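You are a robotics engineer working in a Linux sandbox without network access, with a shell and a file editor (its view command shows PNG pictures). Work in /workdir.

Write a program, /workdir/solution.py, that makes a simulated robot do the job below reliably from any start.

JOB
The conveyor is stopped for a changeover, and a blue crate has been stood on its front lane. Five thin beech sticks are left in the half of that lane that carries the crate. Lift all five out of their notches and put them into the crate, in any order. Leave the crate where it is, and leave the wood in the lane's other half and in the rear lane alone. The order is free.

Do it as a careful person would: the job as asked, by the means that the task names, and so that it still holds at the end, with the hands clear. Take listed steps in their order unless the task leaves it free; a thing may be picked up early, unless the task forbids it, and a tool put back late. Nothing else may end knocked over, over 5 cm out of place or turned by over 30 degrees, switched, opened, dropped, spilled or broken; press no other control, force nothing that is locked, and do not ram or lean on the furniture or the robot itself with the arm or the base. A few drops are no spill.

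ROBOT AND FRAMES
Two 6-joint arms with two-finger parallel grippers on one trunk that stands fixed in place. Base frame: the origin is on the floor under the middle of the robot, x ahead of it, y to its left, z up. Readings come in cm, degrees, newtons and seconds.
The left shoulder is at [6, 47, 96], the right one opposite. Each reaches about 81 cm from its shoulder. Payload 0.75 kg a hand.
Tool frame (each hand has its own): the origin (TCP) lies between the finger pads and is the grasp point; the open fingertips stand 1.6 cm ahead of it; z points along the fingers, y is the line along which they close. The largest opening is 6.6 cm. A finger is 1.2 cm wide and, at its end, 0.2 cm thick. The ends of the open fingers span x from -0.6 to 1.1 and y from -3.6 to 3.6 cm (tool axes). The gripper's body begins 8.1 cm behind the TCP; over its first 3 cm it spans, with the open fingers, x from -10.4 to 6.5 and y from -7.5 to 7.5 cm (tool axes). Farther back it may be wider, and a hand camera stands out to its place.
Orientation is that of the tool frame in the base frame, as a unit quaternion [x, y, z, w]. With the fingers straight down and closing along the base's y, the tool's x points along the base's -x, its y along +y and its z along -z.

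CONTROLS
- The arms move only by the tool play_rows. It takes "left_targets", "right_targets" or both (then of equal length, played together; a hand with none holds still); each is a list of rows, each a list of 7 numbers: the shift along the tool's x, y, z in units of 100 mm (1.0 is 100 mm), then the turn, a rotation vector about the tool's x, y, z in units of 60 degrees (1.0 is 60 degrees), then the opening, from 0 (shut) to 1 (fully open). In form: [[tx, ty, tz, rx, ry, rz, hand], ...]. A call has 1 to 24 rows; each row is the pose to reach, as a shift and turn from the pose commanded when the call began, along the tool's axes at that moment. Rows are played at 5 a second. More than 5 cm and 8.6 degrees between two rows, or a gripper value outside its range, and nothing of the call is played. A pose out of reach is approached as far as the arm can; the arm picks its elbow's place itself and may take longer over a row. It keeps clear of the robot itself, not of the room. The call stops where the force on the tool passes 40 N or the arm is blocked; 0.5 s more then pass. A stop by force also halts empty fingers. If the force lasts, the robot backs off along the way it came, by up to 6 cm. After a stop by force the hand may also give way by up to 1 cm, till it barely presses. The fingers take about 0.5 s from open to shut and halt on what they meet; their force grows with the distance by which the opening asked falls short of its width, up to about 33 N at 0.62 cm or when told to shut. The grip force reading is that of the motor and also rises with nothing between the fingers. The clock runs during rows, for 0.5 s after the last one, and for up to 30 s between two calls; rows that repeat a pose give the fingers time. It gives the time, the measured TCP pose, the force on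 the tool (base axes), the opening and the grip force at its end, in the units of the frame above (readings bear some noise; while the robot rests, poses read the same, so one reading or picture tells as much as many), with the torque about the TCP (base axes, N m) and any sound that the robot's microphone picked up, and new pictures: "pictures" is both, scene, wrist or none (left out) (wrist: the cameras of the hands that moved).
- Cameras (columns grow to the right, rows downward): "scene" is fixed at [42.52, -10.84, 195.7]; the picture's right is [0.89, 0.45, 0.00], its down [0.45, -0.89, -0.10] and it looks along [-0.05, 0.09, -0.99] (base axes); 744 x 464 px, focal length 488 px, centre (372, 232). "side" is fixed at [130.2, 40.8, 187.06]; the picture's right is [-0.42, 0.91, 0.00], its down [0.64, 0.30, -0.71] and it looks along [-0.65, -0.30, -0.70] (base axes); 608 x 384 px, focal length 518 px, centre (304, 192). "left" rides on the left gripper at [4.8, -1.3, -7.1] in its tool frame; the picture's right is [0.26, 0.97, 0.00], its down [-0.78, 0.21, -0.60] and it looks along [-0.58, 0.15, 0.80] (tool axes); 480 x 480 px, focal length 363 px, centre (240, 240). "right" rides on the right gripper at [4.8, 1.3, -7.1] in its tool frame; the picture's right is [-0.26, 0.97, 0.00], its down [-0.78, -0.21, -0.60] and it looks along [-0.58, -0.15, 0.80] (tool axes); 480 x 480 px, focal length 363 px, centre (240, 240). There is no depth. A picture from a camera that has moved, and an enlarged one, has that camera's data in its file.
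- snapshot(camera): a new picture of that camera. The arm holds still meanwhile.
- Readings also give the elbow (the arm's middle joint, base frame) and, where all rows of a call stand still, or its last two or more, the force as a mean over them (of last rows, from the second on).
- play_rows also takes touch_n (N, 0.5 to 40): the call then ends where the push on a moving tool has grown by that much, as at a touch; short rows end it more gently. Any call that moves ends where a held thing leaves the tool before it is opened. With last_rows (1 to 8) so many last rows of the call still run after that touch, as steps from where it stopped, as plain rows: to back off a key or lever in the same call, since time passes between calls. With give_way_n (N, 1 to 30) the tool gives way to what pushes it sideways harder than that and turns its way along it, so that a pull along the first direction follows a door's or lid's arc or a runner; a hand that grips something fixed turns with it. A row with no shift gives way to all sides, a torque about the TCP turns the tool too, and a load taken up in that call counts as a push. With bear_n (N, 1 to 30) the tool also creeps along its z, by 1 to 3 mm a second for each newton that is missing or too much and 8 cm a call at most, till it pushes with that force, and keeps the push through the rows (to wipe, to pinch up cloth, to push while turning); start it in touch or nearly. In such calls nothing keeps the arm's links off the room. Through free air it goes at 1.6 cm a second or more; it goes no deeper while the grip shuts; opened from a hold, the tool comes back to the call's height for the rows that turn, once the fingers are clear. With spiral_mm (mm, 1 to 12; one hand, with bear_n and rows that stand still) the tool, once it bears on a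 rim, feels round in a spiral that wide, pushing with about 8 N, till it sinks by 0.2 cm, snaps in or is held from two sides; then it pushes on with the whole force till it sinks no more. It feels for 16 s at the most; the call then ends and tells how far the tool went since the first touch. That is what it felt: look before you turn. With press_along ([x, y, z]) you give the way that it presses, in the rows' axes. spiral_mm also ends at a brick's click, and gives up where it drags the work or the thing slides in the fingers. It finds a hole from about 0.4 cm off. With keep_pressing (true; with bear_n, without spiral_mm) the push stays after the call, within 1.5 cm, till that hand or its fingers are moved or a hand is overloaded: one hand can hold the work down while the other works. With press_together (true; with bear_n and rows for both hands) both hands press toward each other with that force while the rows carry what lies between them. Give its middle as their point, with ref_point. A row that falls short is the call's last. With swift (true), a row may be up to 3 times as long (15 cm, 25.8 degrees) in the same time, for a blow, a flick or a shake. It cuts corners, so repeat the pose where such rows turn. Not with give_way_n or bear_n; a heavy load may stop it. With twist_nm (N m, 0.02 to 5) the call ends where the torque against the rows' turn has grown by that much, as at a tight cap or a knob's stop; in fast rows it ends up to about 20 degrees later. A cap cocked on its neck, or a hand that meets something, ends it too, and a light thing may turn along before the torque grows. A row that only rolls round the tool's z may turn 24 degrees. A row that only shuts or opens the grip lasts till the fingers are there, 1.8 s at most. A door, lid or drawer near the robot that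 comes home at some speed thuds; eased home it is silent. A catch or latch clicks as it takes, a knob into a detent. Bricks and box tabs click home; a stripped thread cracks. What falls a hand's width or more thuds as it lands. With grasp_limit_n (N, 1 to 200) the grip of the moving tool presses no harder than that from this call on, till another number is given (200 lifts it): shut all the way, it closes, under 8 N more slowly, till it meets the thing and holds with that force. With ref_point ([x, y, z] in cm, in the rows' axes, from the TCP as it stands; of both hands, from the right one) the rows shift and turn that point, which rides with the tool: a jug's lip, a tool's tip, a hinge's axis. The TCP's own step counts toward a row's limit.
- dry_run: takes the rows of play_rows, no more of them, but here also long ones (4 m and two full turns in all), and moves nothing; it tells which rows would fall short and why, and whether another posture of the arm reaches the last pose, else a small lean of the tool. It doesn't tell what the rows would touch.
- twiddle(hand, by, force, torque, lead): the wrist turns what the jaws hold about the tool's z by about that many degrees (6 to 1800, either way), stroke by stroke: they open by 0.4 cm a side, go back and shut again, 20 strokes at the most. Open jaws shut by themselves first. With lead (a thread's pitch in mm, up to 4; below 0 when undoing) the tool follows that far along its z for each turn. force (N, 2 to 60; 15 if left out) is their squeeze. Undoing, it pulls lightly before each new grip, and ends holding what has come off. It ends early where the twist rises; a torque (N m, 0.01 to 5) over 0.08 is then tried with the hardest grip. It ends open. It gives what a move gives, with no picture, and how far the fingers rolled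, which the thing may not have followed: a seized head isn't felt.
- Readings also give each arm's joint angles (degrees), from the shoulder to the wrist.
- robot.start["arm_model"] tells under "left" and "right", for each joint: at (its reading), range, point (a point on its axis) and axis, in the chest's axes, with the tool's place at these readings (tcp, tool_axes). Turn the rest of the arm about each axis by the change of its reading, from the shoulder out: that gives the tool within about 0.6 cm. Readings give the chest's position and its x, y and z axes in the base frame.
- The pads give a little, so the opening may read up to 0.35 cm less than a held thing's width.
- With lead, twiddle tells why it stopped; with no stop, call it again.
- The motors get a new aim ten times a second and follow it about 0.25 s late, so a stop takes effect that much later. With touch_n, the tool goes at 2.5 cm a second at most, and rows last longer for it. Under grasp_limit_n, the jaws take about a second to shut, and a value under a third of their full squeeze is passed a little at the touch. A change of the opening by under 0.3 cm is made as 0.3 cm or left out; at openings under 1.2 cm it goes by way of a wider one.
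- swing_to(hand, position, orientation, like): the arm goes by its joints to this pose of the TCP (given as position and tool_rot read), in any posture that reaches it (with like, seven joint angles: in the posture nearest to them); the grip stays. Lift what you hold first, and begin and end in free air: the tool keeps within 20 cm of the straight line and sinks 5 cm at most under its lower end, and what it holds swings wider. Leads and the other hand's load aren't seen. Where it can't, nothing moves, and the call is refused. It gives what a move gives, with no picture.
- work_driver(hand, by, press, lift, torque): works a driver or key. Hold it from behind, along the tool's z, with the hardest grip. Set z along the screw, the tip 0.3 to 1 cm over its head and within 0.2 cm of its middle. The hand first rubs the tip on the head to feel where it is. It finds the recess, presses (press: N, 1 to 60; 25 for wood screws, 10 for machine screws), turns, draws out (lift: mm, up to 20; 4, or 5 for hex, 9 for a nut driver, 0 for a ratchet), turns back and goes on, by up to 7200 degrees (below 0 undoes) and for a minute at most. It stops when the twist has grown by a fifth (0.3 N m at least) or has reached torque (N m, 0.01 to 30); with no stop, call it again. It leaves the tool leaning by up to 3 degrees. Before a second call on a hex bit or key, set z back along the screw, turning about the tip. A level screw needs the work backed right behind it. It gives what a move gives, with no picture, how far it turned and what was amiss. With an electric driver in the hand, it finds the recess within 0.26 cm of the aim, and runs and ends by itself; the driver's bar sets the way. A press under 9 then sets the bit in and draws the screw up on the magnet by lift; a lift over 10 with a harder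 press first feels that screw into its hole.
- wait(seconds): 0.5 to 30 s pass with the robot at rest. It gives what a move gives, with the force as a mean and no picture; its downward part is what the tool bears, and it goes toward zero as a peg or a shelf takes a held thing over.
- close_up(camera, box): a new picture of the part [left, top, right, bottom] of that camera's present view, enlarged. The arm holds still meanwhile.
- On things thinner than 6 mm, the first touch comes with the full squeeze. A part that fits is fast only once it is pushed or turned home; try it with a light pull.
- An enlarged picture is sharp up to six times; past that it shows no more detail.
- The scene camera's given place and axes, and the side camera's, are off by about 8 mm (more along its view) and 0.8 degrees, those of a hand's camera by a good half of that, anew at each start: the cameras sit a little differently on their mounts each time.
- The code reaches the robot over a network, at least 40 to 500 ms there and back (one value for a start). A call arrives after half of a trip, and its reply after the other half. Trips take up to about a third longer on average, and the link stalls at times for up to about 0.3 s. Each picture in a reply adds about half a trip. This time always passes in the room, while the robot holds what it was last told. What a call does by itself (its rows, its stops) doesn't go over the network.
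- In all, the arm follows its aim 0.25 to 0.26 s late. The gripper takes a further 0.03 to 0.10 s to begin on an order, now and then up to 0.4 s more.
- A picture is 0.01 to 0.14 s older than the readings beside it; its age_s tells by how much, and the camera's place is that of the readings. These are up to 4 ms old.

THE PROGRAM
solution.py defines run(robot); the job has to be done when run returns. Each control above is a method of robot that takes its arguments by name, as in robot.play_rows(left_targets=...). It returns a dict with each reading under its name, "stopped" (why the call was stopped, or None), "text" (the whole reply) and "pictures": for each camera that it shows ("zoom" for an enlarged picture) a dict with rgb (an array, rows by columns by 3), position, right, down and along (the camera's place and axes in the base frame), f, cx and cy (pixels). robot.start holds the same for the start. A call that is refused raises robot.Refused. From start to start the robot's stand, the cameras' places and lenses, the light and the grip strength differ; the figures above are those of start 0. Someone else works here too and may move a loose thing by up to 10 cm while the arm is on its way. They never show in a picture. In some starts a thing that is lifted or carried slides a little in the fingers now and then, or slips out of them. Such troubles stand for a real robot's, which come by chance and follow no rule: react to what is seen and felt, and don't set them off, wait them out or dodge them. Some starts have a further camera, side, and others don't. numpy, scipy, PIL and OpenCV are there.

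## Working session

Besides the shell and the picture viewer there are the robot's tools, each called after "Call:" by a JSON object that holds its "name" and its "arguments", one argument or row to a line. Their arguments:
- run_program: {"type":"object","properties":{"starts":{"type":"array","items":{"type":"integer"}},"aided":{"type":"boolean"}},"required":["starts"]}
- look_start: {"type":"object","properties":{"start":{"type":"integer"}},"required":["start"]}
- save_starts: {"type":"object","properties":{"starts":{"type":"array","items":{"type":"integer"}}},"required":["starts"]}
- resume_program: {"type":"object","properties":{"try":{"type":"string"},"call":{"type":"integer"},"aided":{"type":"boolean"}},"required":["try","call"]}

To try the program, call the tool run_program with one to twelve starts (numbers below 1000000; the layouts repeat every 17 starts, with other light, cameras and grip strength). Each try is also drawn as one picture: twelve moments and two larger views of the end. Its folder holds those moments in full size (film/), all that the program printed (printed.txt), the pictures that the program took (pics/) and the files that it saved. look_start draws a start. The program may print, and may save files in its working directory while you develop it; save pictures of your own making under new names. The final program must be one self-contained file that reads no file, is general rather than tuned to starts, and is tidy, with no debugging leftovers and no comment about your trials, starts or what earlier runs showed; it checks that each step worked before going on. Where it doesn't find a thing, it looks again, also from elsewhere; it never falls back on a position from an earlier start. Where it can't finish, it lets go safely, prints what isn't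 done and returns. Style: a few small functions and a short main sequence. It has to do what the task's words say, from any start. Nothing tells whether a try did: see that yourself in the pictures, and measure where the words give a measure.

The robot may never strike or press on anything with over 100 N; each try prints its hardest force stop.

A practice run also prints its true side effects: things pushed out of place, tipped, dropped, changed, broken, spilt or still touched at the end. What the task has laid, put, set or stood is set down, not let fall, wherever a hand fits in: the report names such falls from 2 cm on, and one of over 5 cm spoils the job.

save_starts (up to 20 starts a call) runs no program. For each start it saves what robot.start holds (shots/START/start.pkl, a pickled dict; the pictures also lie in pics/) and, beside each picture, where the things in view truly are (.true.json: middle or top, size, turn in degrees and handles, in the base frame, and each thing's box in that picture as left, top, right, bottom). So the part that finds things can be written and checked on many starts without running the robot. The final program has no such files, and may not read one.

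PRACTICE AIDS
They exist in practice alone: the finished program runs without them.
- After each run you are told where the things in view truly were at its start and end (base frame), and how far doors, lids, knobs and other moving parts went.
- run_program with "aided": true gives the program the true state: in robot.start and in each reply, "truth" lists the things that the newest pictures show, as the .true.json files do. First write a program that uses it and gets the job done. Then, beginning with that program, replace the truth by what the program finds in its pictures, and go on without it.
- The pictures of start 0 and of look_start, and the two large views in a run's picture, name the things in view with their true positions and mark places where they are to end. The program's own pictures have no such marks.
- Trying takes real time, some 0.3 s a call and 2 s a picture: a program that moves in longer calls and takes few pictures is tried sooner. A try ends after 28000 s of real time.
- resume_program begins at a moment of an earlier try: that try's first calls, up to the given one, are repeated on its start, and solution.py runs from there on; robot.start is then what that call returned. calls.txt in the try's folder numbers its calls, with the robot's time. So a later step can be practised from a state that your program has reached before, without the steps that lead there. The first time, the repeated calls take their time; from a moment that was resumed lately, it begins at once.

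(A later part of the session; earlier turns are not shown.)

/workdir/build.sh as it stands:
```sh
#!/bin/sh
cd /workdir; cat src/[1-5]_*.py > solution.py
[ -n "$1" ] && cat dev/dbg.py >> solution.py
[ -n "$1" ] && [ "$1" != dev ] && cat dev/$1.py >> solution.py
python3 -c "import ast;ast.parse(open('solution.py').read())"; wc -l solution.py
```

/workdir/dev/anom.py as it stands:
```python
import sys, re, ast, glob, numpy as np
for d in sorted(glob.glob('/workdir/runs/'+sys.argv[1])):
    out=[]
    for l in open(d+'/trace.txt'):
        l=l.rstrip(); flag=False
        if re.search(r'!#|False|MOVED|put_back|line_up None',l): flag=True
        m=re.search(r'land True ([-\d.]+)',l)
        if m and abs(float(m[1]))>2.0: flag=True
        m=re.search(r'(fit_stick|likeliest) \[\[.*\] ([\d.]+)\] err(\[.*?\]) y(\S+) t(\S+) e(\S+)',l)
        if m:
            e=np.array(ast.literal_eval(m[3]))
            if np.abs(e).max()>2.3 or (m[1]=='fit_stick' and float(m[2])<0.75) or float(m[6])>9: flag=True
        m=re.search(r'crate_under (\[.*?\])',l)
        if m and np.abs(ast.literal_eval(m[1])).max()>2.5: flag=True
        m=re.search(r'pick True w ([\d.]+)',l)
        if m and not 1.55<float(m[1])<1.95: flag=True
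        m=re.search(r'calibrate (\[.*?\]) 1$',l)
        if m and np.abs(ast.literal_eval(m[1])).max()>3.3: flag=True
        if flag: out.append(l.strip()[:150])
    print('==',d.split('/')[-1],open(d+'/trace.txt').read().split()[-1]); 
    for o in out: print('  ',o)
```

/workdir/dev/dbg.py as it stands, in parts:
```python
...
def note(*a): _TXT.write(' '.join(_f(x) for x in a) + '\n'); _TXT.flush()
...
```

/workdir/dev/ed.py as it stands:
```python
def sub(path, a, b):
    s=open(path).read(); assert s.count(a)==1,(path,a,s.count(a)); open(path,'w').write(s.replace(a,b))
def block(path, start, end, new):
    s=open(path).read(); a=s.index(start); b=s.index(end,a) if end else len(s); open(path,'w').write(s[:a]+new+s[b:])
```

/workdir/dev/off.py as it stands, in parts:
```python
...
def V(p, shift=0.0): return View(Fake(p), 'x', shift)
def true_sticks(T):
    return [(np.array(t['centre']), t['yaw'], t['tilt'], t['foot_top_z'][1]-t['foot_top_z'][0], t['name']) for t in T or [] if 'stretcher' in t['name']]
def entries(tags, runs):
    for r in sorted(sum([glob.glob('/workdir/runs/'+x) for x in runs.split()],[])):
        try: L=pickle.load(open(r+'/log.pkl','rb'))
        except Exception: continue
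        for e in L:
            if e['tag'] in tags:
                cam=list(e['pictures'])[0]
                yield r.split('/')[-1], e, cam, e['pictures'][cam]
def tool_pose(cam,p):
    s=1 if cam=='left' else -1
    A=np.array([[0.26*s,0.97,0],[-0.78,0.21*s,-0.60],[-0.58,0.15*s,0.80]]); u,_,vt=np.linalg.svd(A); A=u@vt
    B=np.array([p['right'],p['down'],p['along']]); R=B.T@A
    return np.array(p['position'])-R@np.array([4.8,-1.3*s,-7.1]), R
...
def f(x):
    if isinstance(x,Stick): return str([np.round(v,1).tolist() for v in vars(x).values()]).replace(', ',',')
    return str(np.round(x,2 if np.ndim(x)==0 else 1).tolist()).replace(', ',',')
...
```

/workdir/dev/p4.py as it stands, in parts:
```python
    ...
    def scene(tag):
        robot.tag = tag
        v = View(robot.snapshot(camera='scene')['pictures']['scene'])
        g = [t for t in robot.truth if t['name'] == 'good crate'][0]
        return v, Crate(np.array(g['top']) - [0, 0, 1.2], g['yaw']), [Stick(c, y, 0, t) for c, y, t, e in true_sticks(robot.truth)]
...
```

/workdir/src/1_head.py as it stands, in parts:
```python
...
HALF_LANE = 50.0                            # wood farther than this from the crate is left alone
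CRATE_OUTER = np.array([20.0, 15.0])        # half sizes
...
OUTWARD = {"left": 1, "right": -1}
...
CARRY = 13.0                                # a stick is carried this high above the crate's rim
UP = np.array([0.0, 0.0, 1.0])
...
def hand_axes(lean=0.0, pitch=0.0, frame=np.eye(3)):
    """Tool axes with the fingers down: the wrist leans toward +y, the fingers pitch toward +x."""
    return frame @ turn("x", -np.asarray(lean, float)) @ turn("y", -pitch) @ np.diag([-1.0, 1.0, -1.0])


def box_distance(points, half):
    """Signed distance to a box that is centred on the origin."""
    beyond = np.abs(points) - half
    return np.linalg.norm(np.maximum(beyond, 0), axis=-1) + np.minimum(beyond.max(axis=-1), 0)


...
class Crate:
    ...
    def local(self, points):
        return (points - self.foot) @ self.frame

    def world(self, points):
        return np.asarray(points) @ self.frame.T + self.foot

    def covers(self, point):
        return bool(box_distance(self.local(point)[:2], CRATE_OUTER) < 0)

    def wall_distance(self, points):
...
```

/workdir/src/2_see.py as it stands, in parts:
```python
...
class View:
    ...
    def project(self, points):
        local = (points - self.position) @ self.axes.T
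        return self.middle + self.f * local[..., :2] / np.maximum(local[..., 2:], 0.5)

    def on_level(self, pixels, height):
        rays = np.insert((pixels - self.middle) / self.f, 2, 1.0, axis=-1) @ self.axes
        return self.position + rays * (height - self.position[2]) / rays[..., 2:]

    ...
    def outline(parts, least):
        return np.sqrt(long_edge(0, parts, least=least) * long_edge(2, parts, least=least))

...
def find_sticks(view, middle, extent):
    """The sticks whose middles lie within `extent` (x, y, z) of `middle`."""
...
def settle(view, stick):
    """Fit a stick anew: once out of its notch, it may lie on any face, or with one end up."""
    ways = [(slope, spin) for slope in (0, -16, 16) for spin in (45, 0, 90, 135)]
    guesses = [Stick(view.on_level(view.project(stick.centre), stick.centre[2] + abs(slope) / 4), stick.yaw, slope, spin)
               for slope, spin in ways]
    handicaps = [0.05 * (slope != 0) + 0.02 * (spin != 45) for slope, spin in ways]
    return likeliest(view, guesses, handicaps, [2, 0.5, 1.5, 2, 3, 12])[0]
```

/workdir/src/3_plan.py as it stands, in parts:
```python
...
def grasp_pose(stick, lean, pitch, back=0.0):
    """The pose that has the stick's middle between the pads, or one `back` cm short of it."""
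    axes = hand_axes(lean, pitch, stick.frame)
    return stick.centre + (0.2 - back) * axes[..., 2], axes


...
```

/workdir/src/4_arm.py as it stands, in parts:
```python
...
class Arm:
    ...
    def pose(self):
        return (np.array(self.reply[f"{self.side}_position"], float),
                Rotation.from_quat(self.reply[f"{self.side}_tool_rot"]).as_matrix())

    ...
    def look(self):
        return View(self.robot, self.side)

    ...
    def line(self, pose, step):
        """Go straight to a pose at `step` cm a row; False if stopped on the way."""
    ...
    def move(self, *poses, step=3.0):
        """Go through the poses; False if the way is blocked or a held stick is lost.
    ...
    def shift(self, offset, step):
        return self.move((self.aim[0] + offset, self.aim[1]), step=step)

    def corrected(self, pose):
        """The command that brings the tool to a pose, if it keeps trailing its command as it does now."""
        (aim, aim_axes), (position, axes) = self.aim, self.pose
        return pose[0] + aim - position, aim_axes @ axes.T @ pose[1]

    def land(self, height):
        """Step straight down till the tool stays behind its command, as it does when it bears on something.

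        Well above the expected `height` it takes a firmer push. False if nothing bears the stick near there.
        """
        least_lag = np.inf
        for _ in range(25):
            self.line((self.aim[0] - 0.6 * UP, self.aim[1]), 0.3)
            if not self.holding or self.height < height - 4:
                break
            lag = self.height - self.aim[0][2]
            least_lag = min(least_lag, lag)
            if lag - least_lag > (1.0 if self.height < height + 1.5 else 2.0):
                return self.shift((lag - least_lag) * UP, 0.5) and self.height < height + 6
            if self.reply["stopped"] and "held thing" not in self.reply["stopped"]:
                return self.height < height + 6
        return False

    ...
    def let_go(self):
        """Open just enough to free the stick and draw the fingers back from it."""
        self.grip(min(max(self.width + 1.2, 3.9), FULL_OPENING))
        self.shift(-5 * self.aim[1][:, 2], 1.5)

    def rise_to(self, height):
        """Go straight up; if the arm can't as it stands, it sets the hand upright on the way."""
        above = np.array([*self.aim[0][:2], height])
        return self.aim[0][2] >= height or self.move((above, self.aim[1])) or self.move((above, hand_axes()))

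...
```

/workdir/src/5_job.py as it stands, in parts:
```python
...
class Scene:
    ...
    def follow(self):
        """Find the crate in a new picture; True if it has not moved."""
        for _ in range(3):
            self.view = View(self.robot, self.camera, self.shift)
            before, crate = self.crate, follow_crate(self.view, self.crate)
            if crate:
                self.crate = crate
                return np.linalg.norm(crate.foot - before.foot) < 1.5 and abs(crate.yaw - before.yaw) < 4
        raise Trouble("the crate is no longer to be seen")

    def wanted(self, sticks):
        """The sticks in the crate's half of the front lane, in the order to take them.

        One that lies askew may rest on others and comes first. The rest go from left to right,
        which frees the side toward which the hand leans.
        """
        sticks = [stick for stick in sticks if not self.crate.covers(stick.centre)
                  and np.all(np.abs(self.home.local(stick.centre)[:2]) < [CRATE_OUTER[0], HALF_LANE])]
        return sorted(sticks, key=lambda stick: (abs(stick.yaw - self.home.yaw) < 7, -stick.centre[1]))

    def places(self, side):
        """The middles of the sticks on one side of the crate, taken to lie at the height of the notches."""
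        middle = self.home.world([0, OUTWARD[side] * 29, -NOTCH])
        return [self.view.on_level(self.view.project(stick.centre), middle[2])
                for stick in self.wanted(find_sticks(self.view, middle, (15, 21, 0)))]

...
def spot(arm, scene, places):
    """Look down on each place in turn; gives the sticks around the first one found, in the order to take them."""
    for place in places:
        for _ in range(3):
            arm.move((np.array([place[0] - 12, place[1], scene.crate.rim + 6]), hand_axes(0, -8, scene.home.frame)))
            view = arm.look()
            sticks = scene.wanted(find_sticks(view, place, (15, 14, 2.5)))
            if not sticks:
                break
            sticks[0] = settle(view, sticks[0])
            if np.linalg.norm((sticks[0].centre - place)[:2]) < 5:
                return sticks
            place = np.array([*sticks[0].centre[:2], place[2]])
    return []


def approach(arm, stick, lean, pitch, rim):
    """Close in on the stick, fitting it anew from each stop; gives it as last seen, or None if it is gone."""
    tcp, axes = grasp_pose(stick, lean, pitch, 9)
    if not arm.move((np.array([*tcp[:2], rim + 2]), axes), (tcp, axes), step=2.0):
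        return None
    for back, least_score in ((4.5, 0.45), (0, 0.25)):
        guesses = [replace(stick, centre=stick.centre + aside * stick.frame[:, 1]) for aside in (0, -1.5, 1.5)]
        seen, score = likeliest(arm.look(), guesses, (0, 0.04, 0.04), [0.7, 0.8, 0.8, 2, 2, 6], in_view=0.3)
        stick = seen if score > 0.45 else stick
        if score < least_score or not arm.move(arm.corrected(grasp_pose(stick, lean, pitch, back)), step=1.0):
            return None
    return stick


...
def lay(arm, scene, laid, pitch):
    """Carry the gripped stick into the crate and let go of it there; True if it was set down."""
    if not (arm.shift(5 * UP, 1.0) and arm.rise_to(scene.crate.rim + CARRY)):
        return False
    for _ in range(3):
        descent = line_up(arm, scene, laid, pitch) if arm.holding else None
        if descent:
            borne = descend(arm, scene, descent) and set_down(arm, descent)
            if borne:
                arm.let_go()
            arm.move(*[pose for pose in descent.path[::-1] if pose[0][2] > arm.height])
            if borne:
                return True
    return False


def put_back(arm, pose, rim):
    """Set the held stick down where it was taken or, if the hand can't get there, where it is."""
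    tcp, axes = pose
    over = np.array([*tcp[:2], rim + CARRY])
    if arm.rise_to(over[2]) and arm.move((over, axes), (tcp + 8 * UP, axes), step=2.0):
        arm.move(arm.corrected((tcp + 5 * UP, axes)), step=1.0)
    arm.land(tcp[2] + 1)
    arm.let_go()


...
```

Call:
{"name": "run_program", "arguments": {
  "starts": [248,215,207,221,232,240,211,225],
  "aided": true
}}

```text
start 248: the program ran to its end; ended at 434 s after 318 calls; force stops 0; side effects: none; picture: runs/018_start248/film.png
truly, at the start (base frame, cm): thin beech stretcher middle [54.5, 20.1, 72.5], turned 0.0 degrees; good crate top [47.0, -3.5, 75.0], turned 0.0 degrees; thin beech stretcher middle [54.6, 26.8, 72.5], turned 0.0 degrees; thin beech stretcher middle [54.4, 33.6, 72.5], turned 0.0 degrees; stained beech stretcher middle [54.4, -33.8, 72.5], turned 0.0 degrees; thin beech stretcher middle [54.6, -40.6, 72.5], turned 0.0 degrees; blue crate middle [47.0, -3.5, 82.3], turned 0.0 degrees
truly, at the end (base frame, cm): thin beech stretcher middle [44.6, -7.9, 76.6], turned 1.0 degrees; good crate top [46.8, -3.3, 75.0], turned 0.0 degrees; thin beech stretcher middle [45.4, -13.2, 76.6], turned 1.0 degrees; thin beech stretcher middle [45.1, -15.3, 76.6], turned 1.0 degrees; stained beech stretcher middle [44.6, 2.9, 76.6], turned -2.0 degrees; thin beech stretcher middle [45.5, -1.5, 76.6], turned 1.0 degrees
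truly, parts that move: walking beam slides from 0 (shut) to 67 (open) mm: 0 at the start, 0 to 0 on the way, 0 at the end; beam lift slides from 0 (shut) to 61 (open) mm: -0 at the start, -0 to -0 on the way, -0 at the end; pressure knob turns from 0 (shut) to 1440 (open) degrees: 1440 at the start, 1440 to 1440 on the way, 1440 at the end
All five sticks are in the crate.

start 215: the program ran to its end; ended at 522 s after 341 calls; force stops 0; side effects: none; picture: runs/018_start215/film.png
truly, at the start (base frame, cm): thin beech stretcher middle [59.5, 20.1, 72.5], turned 0.0 degrees; good crate top [52.0, -3.5, 75.0], turned 0.0 degrees; thin beech stretcher middle [59.6, 26.8, 72.5], turned 0.0 degrees; thin beech stretcher middle [59.5, 33.5, 72.5], turned 0.0 degrees; stained beech stretcher middle [59.4, -33.9, 72.5], turned 0.0 degrees; thin beech stretcher middle [59.5, -40.6, 72.5], turned 0.0 degrees; blue crate middle [52.0, -3.5, 82.3], turned 0.0 degrees
truly, at the end (base frame, cm): thin beech stretcher middle [50.3, -6.3, 75.9], turned -5.0 degrees; good crate top [51.7, -3.2, 75.0], turned 0.0 degrees; thin beech stretcher middle [50.8, -12.1, 75.9], turned 3.0 degrees; thin beech stretcher middle [50.1, -14.8, 76.6], turned 3.0 degrees; stained beech stretcher middle [49.7, 3.7, 76.6], turned 0.0 degrees; thin beech stretcher middle [50.0, -0.8, 76.6], turned 1.0 degrees
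truly, parts that move: walking beam slides from 0 (shut) to 67 (open) mm: 0 at the start, 0 to 0 on the way, -0 at the end; beam lift slides from 0 (shut) to 61 (open) mm: -0 at the start, -0 to -0 on the way, -0 at the end; pressure knob turns from 0 (shut) to 1440 (open) degrees: 1440 at the start, 1440 to 1440 on the way, 1440 at the end
All five sticks are in the crate.

start 207: the program ran to its end; ended at 472 s after 353 calls; force stops 0; side effects: none; picture: runs/018_start207/film.png
truly, at the start (base frame, cm): thin beech stretcher middle [49.5, 25.1, 72.5], turned 0.0 degrees; good crate top [42.0, 1.5, 75.0], turned 0.0 degrees; thin beech stretcher middle [49.6, 31.8, 72.5], turned 0.0 degrees; thin beech stretcher middle [49.4, 38.6, 72.5], turned 0.0 degrees; stained beech stretcher middle [49.4, -28.8, 72.5], turned 0.0 degrees; thin beech stretcher middle [49.6, -35.6, 72.5], turned 0.0 degrees; blue crate middle [42.0, 1.5, 82.3], turned 0.0 degrees
truly, at the end (base frame, cm): thin beech stretcher middle [49.5, 18.3, 72.5], turned 0.0 degrees; good crate top [41.8, 1.5, 75.0], turned 0.0 degrees; thin beech stretcher middle [41.0, -4.2, 75.9], turned -2.0 degrees; thin beech stretcher middle [41.4, -10.1, 76.6], turned -1.0 degrees; stained beech stretcher middle [40.3, 12.2, 76.6], turned 7.0 degrees; thin beech stretcher middle [40.6, 6.6, 76.6], turned 5.0 degrees; pressure knob middle [27.5, -55.7, 70.5], turned to 1440.0 degrees (shut 0.0, open 1440.0)
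truly, parts that move: pressure knob turns from 0 (shut) to 1440 (open) degrees: 1440 at the start, 1440 to 1440 on the way, 1440 at the end; walking beam slides from 0 (shut) to 67 (open) mm: 0 at the start, 0 to 0 on the way, 0 at the end; beam lift slides from 0 (shut) to 61 (open) mm: -0 at the start, -0 to -0 on the way, -0 at the end
Not done: only 4 of the five sticks are known to be in the crate.

start 221: the program ran to its end; ended at 486 s after 339 calls; force stops 0; side effects: none; picture: runs/018_start221/film.png
truly, at the start (base frame, cm): thin beech stretcher middle [49.5, 25.1, 72.5], turned 0.0 degrees; good crate top [42.0, 1.5, 75.0], turned 0.0 degrees; thin beech stretcher middle [49.6, 31.8, 72.5], turned 0.0 degrees; thin beech stretcher middle [49.5, 38.5, 72.5], turned 0.0 degrees; stained beech stretcher middle [49.4, -28.9, 72.5], turned 0.0 degrees; thin beech stretcher middle [49.6, -35.6, 72.5], turned 0.0 degrees; blue crate middle [42.0, 1.5, 82.3], turned 0.0 degrees
truly, at the end (base frame, cm): thin beech stretcher middle [41.3, -1.6, 75.9], turned -2.0 degrees; good crate top [41.8, 1.7, 75.0], turned 0.0 degrees; thin beech stretcher middle [40.8, -5.9, 76.6], turned 0.0 degrees; thin beech stretcher middle [41.0, -10.0, 75.9], turned 0.0 degrees; stained beech stretcher middle [40.0, 8.8, 76.6], turned 7.0 degrees; thin beech stretcher middle [40.6, 4.1, 76.6], turned 8.0 degrees; pressure knob middle [27.5, -55.7, 70.5], turned to 1440.0 degrees (shut 0.0, open 1440.0)
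truly, parts that move: pressure knob turns from 0 (shut) to 1440 (open) degrees: 1440 at the start, 1440 to 1440 on the way, 1440 at the end; walking beam slides from 0 (shut) to 67 (open) mm: 0 at the start, 0 to 0 on the way, 0 at the end; beam lift slides from 0 (shut) to 61 (open) mm: -0 at the start, -0 to -0 on the way, -0 at the end
All five sticks are in the crate.

start 232: the program ran to its end; ended at 548 s after 346 calls; force stops 1, the hardest at 40 N; side effects: none; picture: runs/018_start232/film.png
truly, at the start (base frame, cm): thin beech stretcher middle [59.5, 20.1, 72.5], turned 0.0 degrees; good crate top [52.0, -3.5, 75.0], turned 0.0 degrees; thin beech stretcher middle [59.6, 26.8, 72.5], turned 0.0 degrees; thin beech stretcher middle [59.5, 33.5, 72.5], turned 0.0 degrees; stained beech stretcher middle [59.4, -33.9, 72.5], turned 0.0 degrees; thin beech stretcher middle [59.5, -40.6, 72.5], turned 0.0 degrees; blue crate middle [52.0, -3.5, 82.3], turned 0.0 degrees
truly, at the end (base frame, cm): thin beech stretcher middle [52.4, -6.2, 76.6], turned -6.0 degrees; good crate top [51.8, -3.1, 75.0], turned 0.0 degrees; thin beech stretcher middle [50.7, -7.9, 76.6], turned -6.0 degrees; thin beech stretcher middle [50.2, -12.3, 75.9], turned -2.0 degrees; stained beech stretcher middle [50.0, -0.5, 76.6], turned 7.0 degrees; thin beech stretcher middle [49.9, 5.1, 76.6], turned 1.0 degrees
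truly, parts that move: walking beam slides from 0 (shut) to 67 (open) mm: 0 at the start, 0 to 0 on the way, -0 at the end; beam lift slides from 0 (shut) to 61 (open) mm: -0 at the start, -0 to -0 on the way, -0 at the end; pressure knob turns from 0 (shut) to 1440 (open) degrees: 1440 at the start, 1440 to 1440 on the way, 1440 at the end
Not done: only 4 of the five sticks are known to be in the crate.

start 240: the program ran to its end; ended at 437 s after 332 calls; force stops 0; side effects: none; picture: runs/018_start240/film.png
truly, at the start (base frame, cm): thin beech stretcher middle [54.5, 25.1, 72.5], turned 0.0 degrees; good crate top [47.0, 1.5, 75.0], turned 0.0 degrees; thin beech stretcher middle [54.6, 31.8, 72.5], turned 0.0 degrees; thin beech stretcher middle [54.4, 38.6, 72.5], turned 0.0 degrees; stained beech stretcher middle [54.4, -28.8, 72.5], turned 0.0 degrees; thin beech stretcher middle [54.6, -35.6, 72.5], turned 0.0 degrees; blue crate middle [47.0, 1.5, 82.3], turned 0.0 degrees
truly, at the end (base frame, cm): thin beech stretcher middle [45.6, -0.2, 76.6], turned 3.0 degrees; good crate top [46.8, 1.8, 75.0], turned 0.0 degrees; thin beech stretcher middle [45.1, -3.8, 75.9], turned 2.0 degrees; thin beech stretcher middle [45.2, -9.1, 76.6], turned -5.0 degrees; stained beech stretcher middle [45.3, 7.8, 75.9], turned 1.0 degrees; thin beech stretcher middle [45.6, 4.6, 76.6], turned 1.0 degrees; pressure knob middle [32.5, -55.7, 70.5], turned to 1440.0 degrees (shut 0.0, open 1440.0)
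truly, parts that move: pressure knob turns from 0 (shut) to 1440 (open) degrees: 1440 at the start, 1440 to 1440 on the way, 1440 at the end; walking beam slides from 0 (shut) to 67 (open) mm: 0 at the start, 0 to 0 on the way, 0 at the end; beam lift slides from 0 (shut) to 61 (open) mm: -0 at the start, -0 to -0 on the way, -0 at the end
All five sticks are in the crate.

start 211: the program ran to its end; ended at 468 s after 280 calls; force stops 0; side effects: none; picture: runs/018_start211/film.png
truly, at the start (base frame, cm): thin beech stretcher middle [54.5, 20.1, 72.5], turned 0.0 degrees; good crate top [47.0, -3.5, 75.0], turned 0.0 degrees; thin beech stretcher middle [54.6, 26.8, 72.5], turned 0.0 degrees; thin beech stretcher middle [54.4, 33.6, 72.5], turned 0.0 degrees; stained beech stretcher middle [54.4, -33.8, 72.5], turned 0.0 degrees; thin beech stretcher middle [54.6, -40.6, 72.5], turned 0.0 degrees; blue crate middle [47.0, -3.5, 82.3], turned 0.0 degrees
truly, at the end (base frame, cm): thin beech stretcher middle [44.4, -6.7, 76.6], turned -3.0 degrees; good crate top [46.8, -3.4, 75.0], turned 0.0 degrees; thin beech stretcher middle [44.0, -12.0, 76.6], turned -2.0 degrees; thin beech stretcher middle [43.6, -15.1, 75.9], turned 0.0 degrees; stained beech stretcher middle [44.8, 3.6, 75.9], turned 3.0 degrees; thin beech stretcher middle [45.5, -1.2, 76.6], turned 3.0 degrees
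truly, parts that move: pressure knob turns from 0 (shut) to 1440 (open) degrees: 1440 at the start, 1440 to 1440 on the way, 1440 at the end; walking beam slides from 0 (shut) to 67 (open) mm: 0 at the start, 0 to 0.1 on the way, 0.1 at the end; beam lift slides from 0 (shut) to 61 (open) mm: -0 at the start, -0 to -0 on the way, -0 at the end
All five sticks are in the crate.

start 225: the program ran to its end; ended at 529 s after 375 calls; force stops 8, the hardest at 54 N; side effects: none; picture: runs/018_start225/film.png
truly, at the start (base frame, cm): thin beech stretcher middle [54.5, 20.1, 72.5], turned 0.0 degrees; good crate top [47.0, -3.5, 75.0], turned 0.0 degrees; thin beech stretcher middle [54.6, 26.8, 72.5], turned 0.0 degrees; thin beech stretcher middle [54.5, 33.5, 72.5], turned 0.0 degrees; stained beech stretcher middle [54.4, -33.9, 72.5], turned 0.0 degrees; thin beech stretcher middle [54.5, -40.6, 72.5], turned 0.0 degrees; blue crate middle [47.0, -3.5, 82.3], turned 0.0 degrees
truly, at the end (base frame, cm): thin beech stretcher middle [45.9, -2.3, 76.6], turned -1.0 degrees; good crate top [46.8, -3.6, 75.0], turned -1.0 degrees; thin beech stretcher middle [46.4, -7.5, 75.9], turned -1.0 degrees; thin beech stretcher middle [45.3, -13.0, 76.6], turned -5.0 degrees; stained beech stretcher middle [46.5, 6.0, 75.9], turned -1.0 degrees; thin beech stretcher middle [47.4, 3.5, 76.6], turned -1.0 degrees
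truly, parts that move: walking beam slides from 0 (shut) to 67 (open) mm: 0 at the start, 0 to 0.1 on the way, 0.1 at the end; beam lift slides from 0 (shut) to 61 (open) mm: -0 at the start, -0 to -0 on the way, -0 at the end; pressure knob turns from 0 (shut) to 1440 (open) degrees: 1440 at the start, 1440 to 1440 on the way, 1440 at the end
All five sticks are in the crate.
```

```bash
cd /workdir && sed -i "s/m\[1\]=='fit_stick' and float/False and float/" dev/anom.py; cat runs/018_start207/trace.txt | cut -c1-200 | head -75
```

```text
 #4 places [[50.6,38.1,72.3] [50.7,31.4,72.3] [50.7,24.6,72.3]] crate [[44.2,1.0,73.6],0.5] err[2.2,-0.5,-0.2] wood []
  #7 likeliest [[[50.5,37.6,73.8],2.1,-3.9,42.5] 0.92] err[1.1,-1.0,1.3] y0 t45 e3.6
 #7 spot 6 [[[50.5,37.6,73.8],2.1,-3.9,42.5] [[50.8,31.0,74.4],1.6,-2.2,44.8] [[50.8,24.6,75.1],0.4,-0.0,46.4]]
  #8 plan_grasp [25.0 6.6] 12
   #12 likeliest [[[50.3,39.3,72.9],3.4,0.1,44.8] 0.89] err[0.9,0.7,0.4] y0 t45 e3.6
   #14 likeliest [[[49.9,39.1,73.2],3.1,-0.3,46.7] 0.93] err[0.5,0.5,0.7] y0 t45 e3.6
 #16 pick True w 1.83
 #16 calibrate [-0.7,1.0,1.0] 1
    #21 likeliest [[[42.5,1.7,99.1],-1.1,-2.8,76.7] 0.82] err[0.3,0.4,1.0] y-1 t74 e3.8
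   #21 crate_under [-0.2,-1.2,0.0] err[1.3,-0.7,0.7]
  #21 line_up D[[42.1,-2.9,77.5] -5.46 -3.82] w 1.83
  #46 set_down True [0.1,-0.2,0.0]
#53 fetch left 0 -> True
 #55 places [[49.9,32.3,73.2] [49.9,25.6,73.2]] crate [[43.4,2.0,74.5],0.4] err[1.4,0.4,0.7] wood [[-7.25 -4.75]]
  #58 likeliest [[[50.5,30.5,74.3],2.1,-2.5,45.1] 0.86] err[0.9,-1.3,1.8] y0 t45 e3.6
 #58 spot 5 [[[50.5,30.5,74.3],2.1,-2.5,45.1] [[50.7,23.9,74.5],1.8,-2.0,45.6]]
  #59 plan_grasp [25.0 6.6] 12
   #63 likeliest [[[50.5,32.2,73.3],3.2,-0.0,45.2] 0.93] err[0.9,0.4,0.8] y0 t45 e3.6
   #65 likeliest [[[50.8,32.2,73.3],2.9,0.2,46.3] 0.92] err[1.2,0.4,0.8] y0 t45 e3.6
 #67 pick True w 1.83
 #67 calibrate [-0.3,0.9,1.0] 2
DROP False
#71 fetch left 1 -> False
 #74 places [[49.0,38.3,73.3] [50.4,25.5,73.3]] crate [[43.9,2.0,74.6],0.4] err[1.9,0.4,0.8] wood [[-7.25 -4.75]]
  #77 likeliest [[[49.4,36.3,74.5],7.9,-4.0,4.6] 0.81] err[1.2,-1.0,0.6] y5 t176 e3.8
 #77 spot 5 [[[49.4,36.3,74.5],7.9,-4.0,4.6] [[50.8,24.5,74.8],1.1,-1.4,46.2]]
  #78 plan_grasp [-2.5 6.6] 12
   #82 likeliest [[[48.6,35.5,74.2],6.3,-0.7,-6.2] 0.82] err[0.4,-1.8,0.3] y5 t176 e3.8
   #84 likeliest [[[48.6,35.8,74.6],7.3,1.7,-4.6] 0.85] err[0.4,-1.5,0.7] y5 t176 e3.8
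 #86 pick True w 3.42
 #86 calibrate [-0.3,0.9,1.0] 2
    #91 likeliest [[[43.6,3.1,99.0],3.6,0.2,-27.7] 0.74] err[0.8,0.2,1.0] y4 t152 e4.2
   #91 crate_under [-1.1,-1.1,0.0] err[0.9,-0.7,0.8]
  #91 line_up D[[41.6,-0.7,77.5] -5.41 -3.76] w 3.36
  #117 set_down True [0.2,-0.4,0.2]
#124 fetch left 1 -> True
 #126 places [[50.4,25.5,73.3]] crate [[43.9,2.1,74.6],0.3] err[2.0,0.4,0.8] wood [[-13.0 -10.5] [-7.5 -4.0]]
  #129 likeliest [[[50.2,23.4,74.6],2.2,-0.7,45.4] 1.0] err[0.7,-1.7,2.1] y0 t45 e3.6
 #129 spot 4 [[[50.2,23.4,74.6],2.2,-0.7,45.4]]
  #130 plan_grasp [27.5 6.6] 12
   #134 likeliest [[[50.1,25.3,73.8],3.3,0.5,46.5] 0.98] err[0.6,0.2,1.3] y0 t45 e3.6
   #136 likeliest [[[50.1,25.5,73.7],2.8,0.6,47.4] 0.94] err[0.6,0.4,1.2] y0 t45 e3.6
 #138 pick True w 1.83
 #138 calibrate [-0.5,0.9,1.1] 3
   !#141 t180 [fetch] left [50.2,25.7,87.0] w 4.53  [heard: thud]
DROP False
#142 fetch left 2 -> False
 #145 places [[50.2,24.6,73.3]] crate [[43.6,2.1,74.6],0.4] err[1.7,0.4,0.8] wood [[-13.0 -10.5] [-7.5 -4.0]]
  #148 likeliest [[[50.5,22.4,74.3],2.2,-1.9,134.7] 0.95] err[0.9,-1.8,1.8] y0 t45 e3.6
 #148 spot 4 [[[50.5,22.4,74.3],2.2,-1.9,134.7]]
  #149 plan_grasp [35.0 5.6] 12
   #153 likeliest [[[49.9,25.0,73.2],3.5,0.7,136.2] 0.87] err[0.3,0.8,0.7] y0 t45 e3.6
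   #155 likeliest [[[50.3,24.9,73.1],2.9,0.4,137.7] 0.92] err[0.7,0.7,0.6] y0 t45 e3.6
 #157 pick True w 3.21
 #157 calibrate [-0.5,0.9,1.1] 3
   !#158 t208 [fetch lay] left [50.2,25.2,76.2] w 0.0 the held thing left the tool; the comm []
#158 fetch left 2 -> False
   !#159 t209 [] left [49.9,25.3,77.2] w 0.0 the held thing left the tool; the comm []
 #162 places [[49.0,22.2,73.3]] crate [[43.6,1.9,74.6],0.4] err[1.7,0.2,0.8] wood [[-12.75 -10.25] [-7.5 -3.75]]
 #171 spot 4 []
#171 fetch left 2 -> None
 #174 places [[50.4,-28.5,73.3] [50.5,-35.2,73.3]] crate [[43.6,1.9,74.6],0.4] err[1.7,0.2,0.8] wood [[-12.75 -10.25] [-7.5 -3.75]]
  #177 likeliest [[[49.0,-28.8,71.8],0.2,0.1,43.9] 0.97] err[-0.4,0.0,-0.7] y0 t45 e3.6
 #177 spot 5 [[[49.0,-28.8,71.8],0.2,0.1,43.9] [[49.0,-35.5,72.0],0.5,0.6,44.6]]
  #178 plan_grasp [12.5 6.6] 12
   #182 likeliest [[[49.2,-29.4,72.0],-0.1,-0.6,43.9] 1.0] err[-0.2,-0.6,-0.5] y0 t45 e3.6
   #184 likeliest [[[49.5,-29.4,72.0],-0.6,0.1,43.1] 1.01] err[0.1,-0.6,-0.5] y0 t45 e3.6
 #186 pick True w 1.53
 #186 calibrate [-0.6,0.9,1.0] 4
DROP False
#190 fetch right 2 -> False
 #193 places [[50.4,-29.4,73.3] [50.4,-35.2,73.3]] crate [[43.5,1.9,74.6],0.4] err[1.6,0.2,0.8] wood [[-12.75 -10.25] [-7.5 -3.75]]
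  #196 likeliest [[[49.0,-29.7,72.0],0.3,0.7,134.2] 0.98] err[-0.5,0.1,-0.5] y0 t135 e3.6
 #196 spot 5 [[[49.0,-29.7,72.0],0.3,0.7,134.2] [[49.0,-35.5,72.0],0.3,0.8,44.7]]
  #197 plan_grasp [-12.5 6.6] 12
```

```bash
cd /workdir && python3 dev/anom.py '018_start2[23][25]'
```

```text
== 018_start225 75.34
   #7 likeliest [[[55.7,36.0,73.4],1.8,-1.1,47.7] 0.98] err[1.2,2.5,0.9] y0 t45 e3.6
   #16 pick True w 3.26
   !#19 t28 [fetch] left [55.2,32.8,86.2] w 4.48  [heard: thud]
   DROP False
   #20 fetch left 0 -> False
   #26 likeliest [[[56.3,38.2,73.3],-28.9,-9.9,52.1] 0.94] err[1.3,2.1,0.8] y-30 t128 e9.3
   #31 likeliest [[[55.2,35.5,72.5],-31.1,-8.8,51.5] 0.98] err[0.2,-0.6,-0.0] y-30 t128 e9.3
   #33 likeliest [[[55.3,35.3,72.5],-31.0,-10.4,49.5] 0.97] err[0.3,-0.8,-0.0] y-30 t128 e9.3
   !#34 t53 [pick approach] left [55.0,35.5,73.0] w 6.46 the force on the tool passed its limit []
   !#35 t54 [pick approach] left [55.0,35.5,73.0] w 6.46 the force on the tool passed its limit []
   !#36 t56 [pick approach] left [55.1,35.5,73.0] w 6.46 the force on the tool passed its limit []
   #37 pick False w 6.56
   #37 fetch left 0 -> False
   #43 likeliest [[[56.3,38.2,73.2],-29.1,-10.5,52.2] 0.95] err[1.3,2.1,0.7] y-30 t128 e9.3
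   #48 likeliest [[[54.8,35.7,72.5],-31.1,-9.3,52.2] 0.98] err[-0.2,-0.4,-0.0] y-30 t128 e9.3
   #50 likeliest [[[54.8,35.5,72.5],-31.2,-10.5,51.5] 0.97] err[-0.2,-0.6,-0.0] y-30 t128 e9.3
   #102 pick True w 3.26
   DROP False
   #106 fetch left 1 -> False
   #112 likeliest [[[56.7,30.1,73.6],-28.2,-9.1,143.7] 0.95] err[1.6,1.8,1.1] y-30 t40 e9.2
   #117 likeliest [[[55.5,27.8,72.8],-31.3,-8.3,141.7] 0.98] err[0.4,-0.5,0.3] y-30 t40 e9.2
   #119 likeliest [[[55.2,27.6,72.7],-31.0,-10.4,140.4] 0.98] err[0.1,-0.7,0.2] y-30 t40 e9.2
   !#120 t180 [pick approach] left [55.0,27.9,73.1] w 6.56 the force on the tool passed its limit []
   !#121 t181 [pick approach] left [55.0,27.8,73.0] w 6.59 the force on the tool passed its limit []
   !#122 t182 [pick approach] left [55.0,27.9,72.9] w 6.56 the force on the tool passed its limit []
   #123 pick False w 6.59
   #123 fetch left 1 -> False
   #129 likeliest [[[56.6,30.1,73.5],-28.4,-9.9,144.0] 0.96] err[1.5,1.8,1.0] y-30 t40 e9.2
   #134 likeliest [[[55.3,27.8,72.8],-31.1,-8.5,141.3] 0.97] err[0.2,-0.5,0.3] y-30 t40 e9.2
   #136 likeliest [[[55.1,27.7,72.6],-31.0,-10.6,140.5] 0.98] err[-0.0,-0.6,0.1] y-30 t40 e9.2
   !#137 t209 [pick approach] left [55.0,28.0,73.0] w 6.56 the force on the tool passed its limit []
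   !#138 t210 [pick approach] left [55.0,28.0,72.8] w 6.59 the force on the tool passed its limit []
   #140 pick True w 3.42
   DROP False
   #194 fetch left 2 -> False
   DROP False
   #265 fetch right 3 -> False
   #285 likeliest [[[46.7,-4.4,99.4],5.6,3.4,97.0] 0.49] err[-2.1,-0.0,1.0] y7 t108 e14.5
   #341 pick True w 3.39
== 018_start232 73.58
   DROP False
   #20 fetch left 0 -> False
   !#79 t129 [fetch] left [59.1,27.6,84.4] w 4.54  [heard: thud]
   DROP False
   #80 fetch left 1 -> False
   #97 pick False w 6.56
   #97 fetch left 1 -> False
   #108 likeliest [[[55.7,21.1,75.4],-0.2,3.7,20.0] 0.78] err[-2.7,1.7,0.9] y-5 t45 e5.9
   #110 likeliest [[[55.7,20.7,74.5],0.3,2.8,8.8] 0.75] err[-2.7,1.3,-0.0] y-5 t45 e5.9
   #112 pick True w 3.96
   #132 land True 2.29
   #140 land True 2.63
   !#174 t290 [fetch] right [58.6,-34.2,82.6] w 4.46  [heard: thud]
   DROP False
   #175 fetch right 2 -> False
   !#189 t318 [pick approach] right [59.6,-33.5,75.0] w 6.5 the force on the tool passed its limit []
   DROP False
   #242 fetch right 3 -> False
   #276 land True 3.15
   #284 land True 4.0
   #293 land True 3.29
   #308 land True 2.26
```

```bash
cd /workdir && cat > /tmp/a.py <<'E'
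import sys; sys.path.insert(0,'dev')
from off import *
ims=[]
for r,e,cam,p in entries(('fetch/spot',),'018_start207'):
    if 162<e['n']<172:
        v=V(p); tcp,R=tool_pose(cam,p)
        S=find_sticks(v,np.array([tcp[0]+12,tcp[1],73.3]),(15,14,2.5))
        print(e['n'],f(tcp),[f(s) for s in S],[(f(t[0]),t[1:4]) for t in true_sticks(e['truth']) if t[0][2]<74 and t[0][1]>0])
        ims.append(p['rgb'])
cv2.imwrite('v/a.png',np.hstack(ims[:3])[...,::-1])
E
python3 /tmp/a.py
```

```text
165 [36.9,22.3,98.0] ['[[50.2,16.5,74.5],1.9,-1.7,45.5]'] [('[49.5,18.3,72.5]', (0.0, 45, 3.5999999999999943))]
167 [38.2,24.4,97.6] ['[[50.5,16.7,74.4],1.9,-2.0,45.1]'] [('[49.5,18.3,72.5]', (0.0, 45, 3.5999999999999943))]
169 [38.1,34.5,97.2] [] [('[49.5,18.3,72.5]', (0.0, 45, 3.5999999999999943))]
171 [38.1,44.6,97.1] [] [('[49.5,18.3,72.5]', (0.0, 45, 3.5999999999999943))]
```

View /workdir/v/a.png

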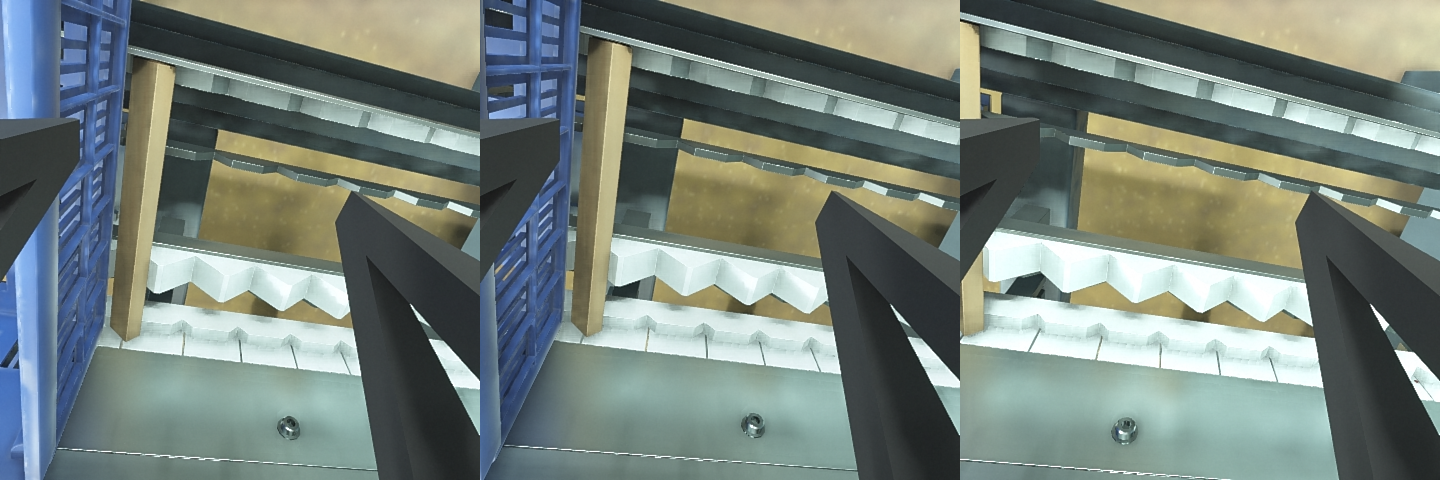

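```bash
cd /workdir && cat > /tmp/e.py <<'E'
import sys; sys.path.insert(0,'dev')
from ed import *
H,S,P,A,J='src/1_head.py','src/2_see.py','src/3_plan.py','src/4_arm.py','src/5_job.py'
sub(H,'''    def covers(self, point):
        return bool(box_distance(self.local(point)[:2], CRATE_OUTER) < 0)
''','''    def beside(self, point):
        """How far a point lies outside the crate's outline."""
        return box_distance(self.local(point)[:2], CRATE_OUTER)

    def kept_off(self, point, room):
        """The point, moved sideways as far as it takes to leave some room to the crate."""
        x, y, z = self.local(point)
        return self.world([x, np.sign(y) * max(abs(y), CRATE_OUTER[1] + room), z])
''')
block(J,'    def wanted(','    def places(','''    def wanted(self, view, sticks):
        """Those in the crate's half of the front lane, and not seen through its top, in the order to take them.

        One that lies askew may rest on others and comes first. The rest go from left to right,
        which frees the side toward which the hand leans.
        """
        sticks = [stick for stick in sticks if self.crate.beside(stick.centre) > -3
                  and self.crate.beside(view.on_level(view.project(stick.centre), self.crate.rim)) > 0
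                  and np.all(np.abs(self.home.local(stick.centre)[:2]) < [CRATE_OUTER[0], HALF_LANE])]
        return sorted(sticks, key=lambda stick: (abs(stick.yaw - self.home.yaw) < 7, -stick.centre[1]))

''')
sub(J,'self.wanted(find_sticks(self.view, middle, (15, 21, 0)))','self.wanted(self.view, find_sticks(self.view, middle, (15, 21, 0)))')
block(J,'        for _ in range(3):\n            arm.move((np.array([place[0] - 12','    return []','''        for _ in range(3):
            place = scene.crate.kept_off(place, 7)
            arm.move((np.array([place[0] - 12, place[1], scene.crate.rim + 6]), hand_axes(0, -8, scene.home.frame)))
            view = arm.look()
            sticks = scene.wanted(view, find_sticks(view, place, (15, 14, 2.5)))
            if not sticks:
                break
            sticks[0] = settle(view, sticks[0])
            if np.linalg.norm((scene.crate.kept_off(sticks[0].centre, 7) - place)[:2]) < 5:
                return sticks
            place = np.array([*sticks[0].centre[:2], place[2]])
''')
sub(J,'not arm.move(arm.corrected(grasp_pose(stick, lean, pitch, back)), step=1.0):','not arm.creep(grasp_pose(stick, lean, pitch, back)):')
sub(J,'''        arm.move(arm.corrected((tcp + 5 * UP, axes)), step=1.0)
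''','''        arm.creep((tcp + 5 * UP, axes))
''')
sub(J,'''    if not (arm.shift(5 * UP, 1.0) and arm.rise_to(scene.crate.rim + CARRY)):''',
'''    tcp, axes = arm.aim
    if not (arm.move((scene.crate.kept_off(tcp + 5 * UP, 6), axes), step=1.0) and arm.rise_to(scene.crate.rim + CARRY)):''')
sub(A,'''    def land(self''','''    def creep(self, pose):
        """Go slowly and exactly to a pose; a touch within about a centimetre of it counts as being there."""
        command = self.corrected(pose)
        return any(self.line(command, 1.0) or np.linalg.norm(self.pose[0] - pose[0]) < 1.2 for _ in range(3))

    def land(self''')
E
python3 /tmp/e.py; grep -n covers src/* dev/dbg.py
cat > dev/near.py <<'E'
_lay = lay; _S['moved'] = set()
def lay(arm, scene, laid, pitch):
    y = scene.crate.local(arm.pose[0])[1]
    if arm.side not in _S['moved'] and (laid == 2 or laid == 4):
        _S['moved'].add(arm.side)
        tcp, axes = arm.pose; dy = -6.75 if arm.side == 'left' else 6.75 * 2.0 if y < -34 else 6.75
        if arm.side == 'right': dy = 6.75 * round((-y - 17) / 6.75)
        arm.shift(5 * UP, 1.0)
        axes = hand_axes(40 * OUTWARD[arm.side], pitch)
        arm.move((arm.aim[0] + UP, axes), step=1.0); arm.shift([0, dy + 0.8 * OUTWARD[arm.side], 0], 1.0); arm.shift(-3 * UP, 1.0)
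        arm.let_go()
        note('NEAR False'); return False
    return _lay(arm, scene, laid, pitch)
E
./build.sh near
```

```text
876 solution.py
```

Call:
{"name": "run_program", "arguments": {
  "starts": [207,211,240,215],
  "aided": true
}}

```text
start 207: the program ran to its end; ended at 587 s after 410 calls; force stops 6, the hardest at 40 N; side effects: none; picture: runs/019_start207/film.png
truly, at the start (base frame, cm): thin beech stretcher middle [49.5, 25.1, 72.5], turned 0.0 degrees; good crate top [42.0, 1.5, 75.0], turned 0.0 degrees; thin beech stretcher middle [49.6, 31.8, 72.5], turned 0.0 degrees; thin beech stretcher middle [49.4, 38.6, 72.5], turned 0.0 degrees; stained beech stretcher middle [49.4, -28.8, 72.5], turned 0.0 degrees; thin beech stretcher middle [49.6, -35.6, 72.5], turned 0.0 degrees; blue crate middle [42.0, 1.5, 82.3], turned 0.0 degrees
truly, at the end (base frame, cm): thin beech stretcher middle [49.6, 17.4, 72.5], turned 0.0 degrees; good crate top [42.8, 0.4, 75.0], turned -1.0 degrees; thin beech stretcher middle [42.3, -5.4, 76.6], turned 0.0 degrees; thin beech stretcher middle [42.2, -8.9, 76.6], turned -3.0 degrees; stained beech stretcher middle [41.8, 11.5, 76.6], turned -5.0 degrees; thin beech stretcher middle [41.0, 5.6, 76.6], turned 2.0 degrees; pressure knob middle [27.5, -55.7, 70.5], turned to 1440.0 degrees (shut 0.0, open 1440.0)
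truly, parts that move: pressure knob turns from 0 (shut) to 1440 (open) degrees: 1440 at the start, 1440 to 1440 on the way, 1440 at the end; walking beam slides from 0 (shut) to 67 (open) mm: 0 at the start, 0 to 0 on the way, 0 at the end; beam lift slides from 0 (shut) to 61 (open) mm: -0 at the start, -0 to -0 on the way, -0 at the end
Not done: only 4 of the five sticks are known to be in the crate.

start 211: the program ran to its end; ended at 798 s after 423 calls; force stops 3, the hardest at 44 N; side effects: none; picture: runs/019_start211/film.png
truly, at the start (base frame, cm): thin beech stretcher middle [54.5, 20.1, 72.5], turned 0.0 degrees; good crate top [47.0, -3.5, 75.0], turned 0.0 degrees; thin beech stretcher middle [54.6, 26.8, 72.5], turned 0.0 degrees; thin beech stretcher middle [54.4, 33.6, 72.5], turned 0.0 degrees; stained beech stretcher middle [54.4, -33.8, 72.5], turned 0.0 degrees; thin beech stretcher middle [54.6, -40.6, 72.5], turned 0.0 degrees; blue crate middle [47.0, -3.5, 82.3], turned 0.0 degrees
truly, at the end (base frame, cm): thin beech stretcher middle [45.9, -6.9, 76.6], turned -4.0 degrees; good crate top [47.5, -4.8, 75.0], turned -2.0 degrees; thin beech stretcher middle [44.7, -11.9, 76.6], turned -1.0 degrees; thin beech stretcher middle [45.6, -15.4, 75.9], turned 0.0 degrees; stained beech stretcher middle [46.9, 2.0, 76.6], turned 1.0 degrees; thin beech stretcher middle [53.8, -22.0, 74.1], turned 3.0 degrees
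truly, parts that move: pressure knob turns from 0 (shut) to 1440 (open) degrees: 1440 at the start, 1440 to 1440 on the way, 1440 at the end; walking beam slides from 0 (shut) to 67 (open) mm: 0 at the start, 0 to 0 on the way, 0 at the end; beam lift slides from 0 (shut) to 61 (open) mm: -0 at the start, -0 to -0 on the way, -0 at the end
Not done: only 4 of the five sticks are known to be in the crate.

start 240: the program ran to its end; ended at 397 s after 301 calls; force stops 0; side effects: none; picture: runs/019_start240/film.png
truly, at the start (base frame, cm): thin beech stretcher middle [54.5, 25.1, 72.5], turned 0.0 degrees; good crate top [47.0, 1.5, 75.0], turned 0.0 degrees; thin beech stretcher middle [54.6, 31.8, 72.5], turned 0.0 degrees; thin beech stretcher middle [54.4, 38.6, 72.5], turned 0.0 degrees; stained beech stretcher middle [54.4, -28.8, 72.5], turned 0.0 degrees; thin beech stretcher middle [54.6, -35.6, 72.5], turned 0.0 degrees; blue crate middle [47.0, 1.5, 82.3], turned 0.0 degrees
truly, at the end (base frame, cm): thin beech stretcher middle [45.0, -1.1, 76.6], turned 3.0 degrees; good crate top [46.2, 2.6, 75.0], turned 1.0 degrees; thin beech stretcher middle [45.3, -5.5, 76.6], turned 2.0 degrees; thin beech stretcher middle [45.0, -8.4, 76.6], turned -2.0 degrees; stained beech stretcher middle [44.9, 9.5, 76.6], turned -4.0 degrees; thin beech stretcher middle [44.5, 5.8, 76.6], turned -4.0 degrees; pressure knob middle [32.5, -55.7, 70.5], turned to 1440.0 degrees (shut 0.0, open 1440.0)
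truly, parts that move: pressure knob turns from 0 (shut) to 1440 (open) degrees: 1440 at the start, 1440 to 1440 on the way, 1440 at the end; walking beam slides from 0 (shut) to 67 (open) mm: 0 at the start, 0 to 0 on the way, 0 at the end; beam lift slides from 0 (shut) to 61 (open) mm: -0 at the start, -0 to -0 on the way, -0 at the end
All five sticks are in the crate.

start 215: the program ran to its end; ended at 469 s after 310 calls; force stops 0; side effects: none; picture: runs/019_start215/film.png
truly, at the start (base frame, cm): thin beech stretcher middle [59.5, 20.1, 72.5], turned 0.0 degrees; good crate top [52.0, -3.5, 75.0], turned 0.0 degrees; thin beech stretcher middle [59.6, 26.8, 72.5], turned 0.0 degrees; thin beech stretcher middle [59.5, 33.5, 72.5], turned 0.0 degrees; stained beech stretcher middle [59.4, -33.9, 72.5], turned 0.0 degrees; thin beech stretcher middle [59.5, -40.6, 72.5], turned 0.0 degrees; blue crate middle [52.0, -3.5, 82.3], turned 0.0 degrees
truly, at the end (base frame, cm): thin beech stretcher middle [49.8, -7.9, 76.6], turned -2.0 degrees; good crate top [52.2, -4.2, 75.0], turned 0.0 degrees; thin beech stretcher middle [50.2, -10.5, 76.6], turned 0.0 degrees; thin beech stretcher middle [50.3, -12.6, 76.6], turned 1.0 degrees; stained beech stretcher middle [50.3, 2.4, 76.6], turned -3.0 degrees; thin beech stretcher middle [51.3, -2.3, 76.6], turned 0.0 degrees
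truly, parts that move: walking beam slides from 0 (shut) to 67 (open) mm: 0 at the start, 0 to 0 on the way, 0 at the end; beam lift slides from 0 (shut) to 61 (open) mm: -0 at the start, -0 to -0 on the way, -0 at the end; pressure knob turns from 0 (shut) to 1440 (open) degrees: 1440 at the start, 1440 to 1440 on the way, 1440 at the end
All five sticks are in the crate.
```

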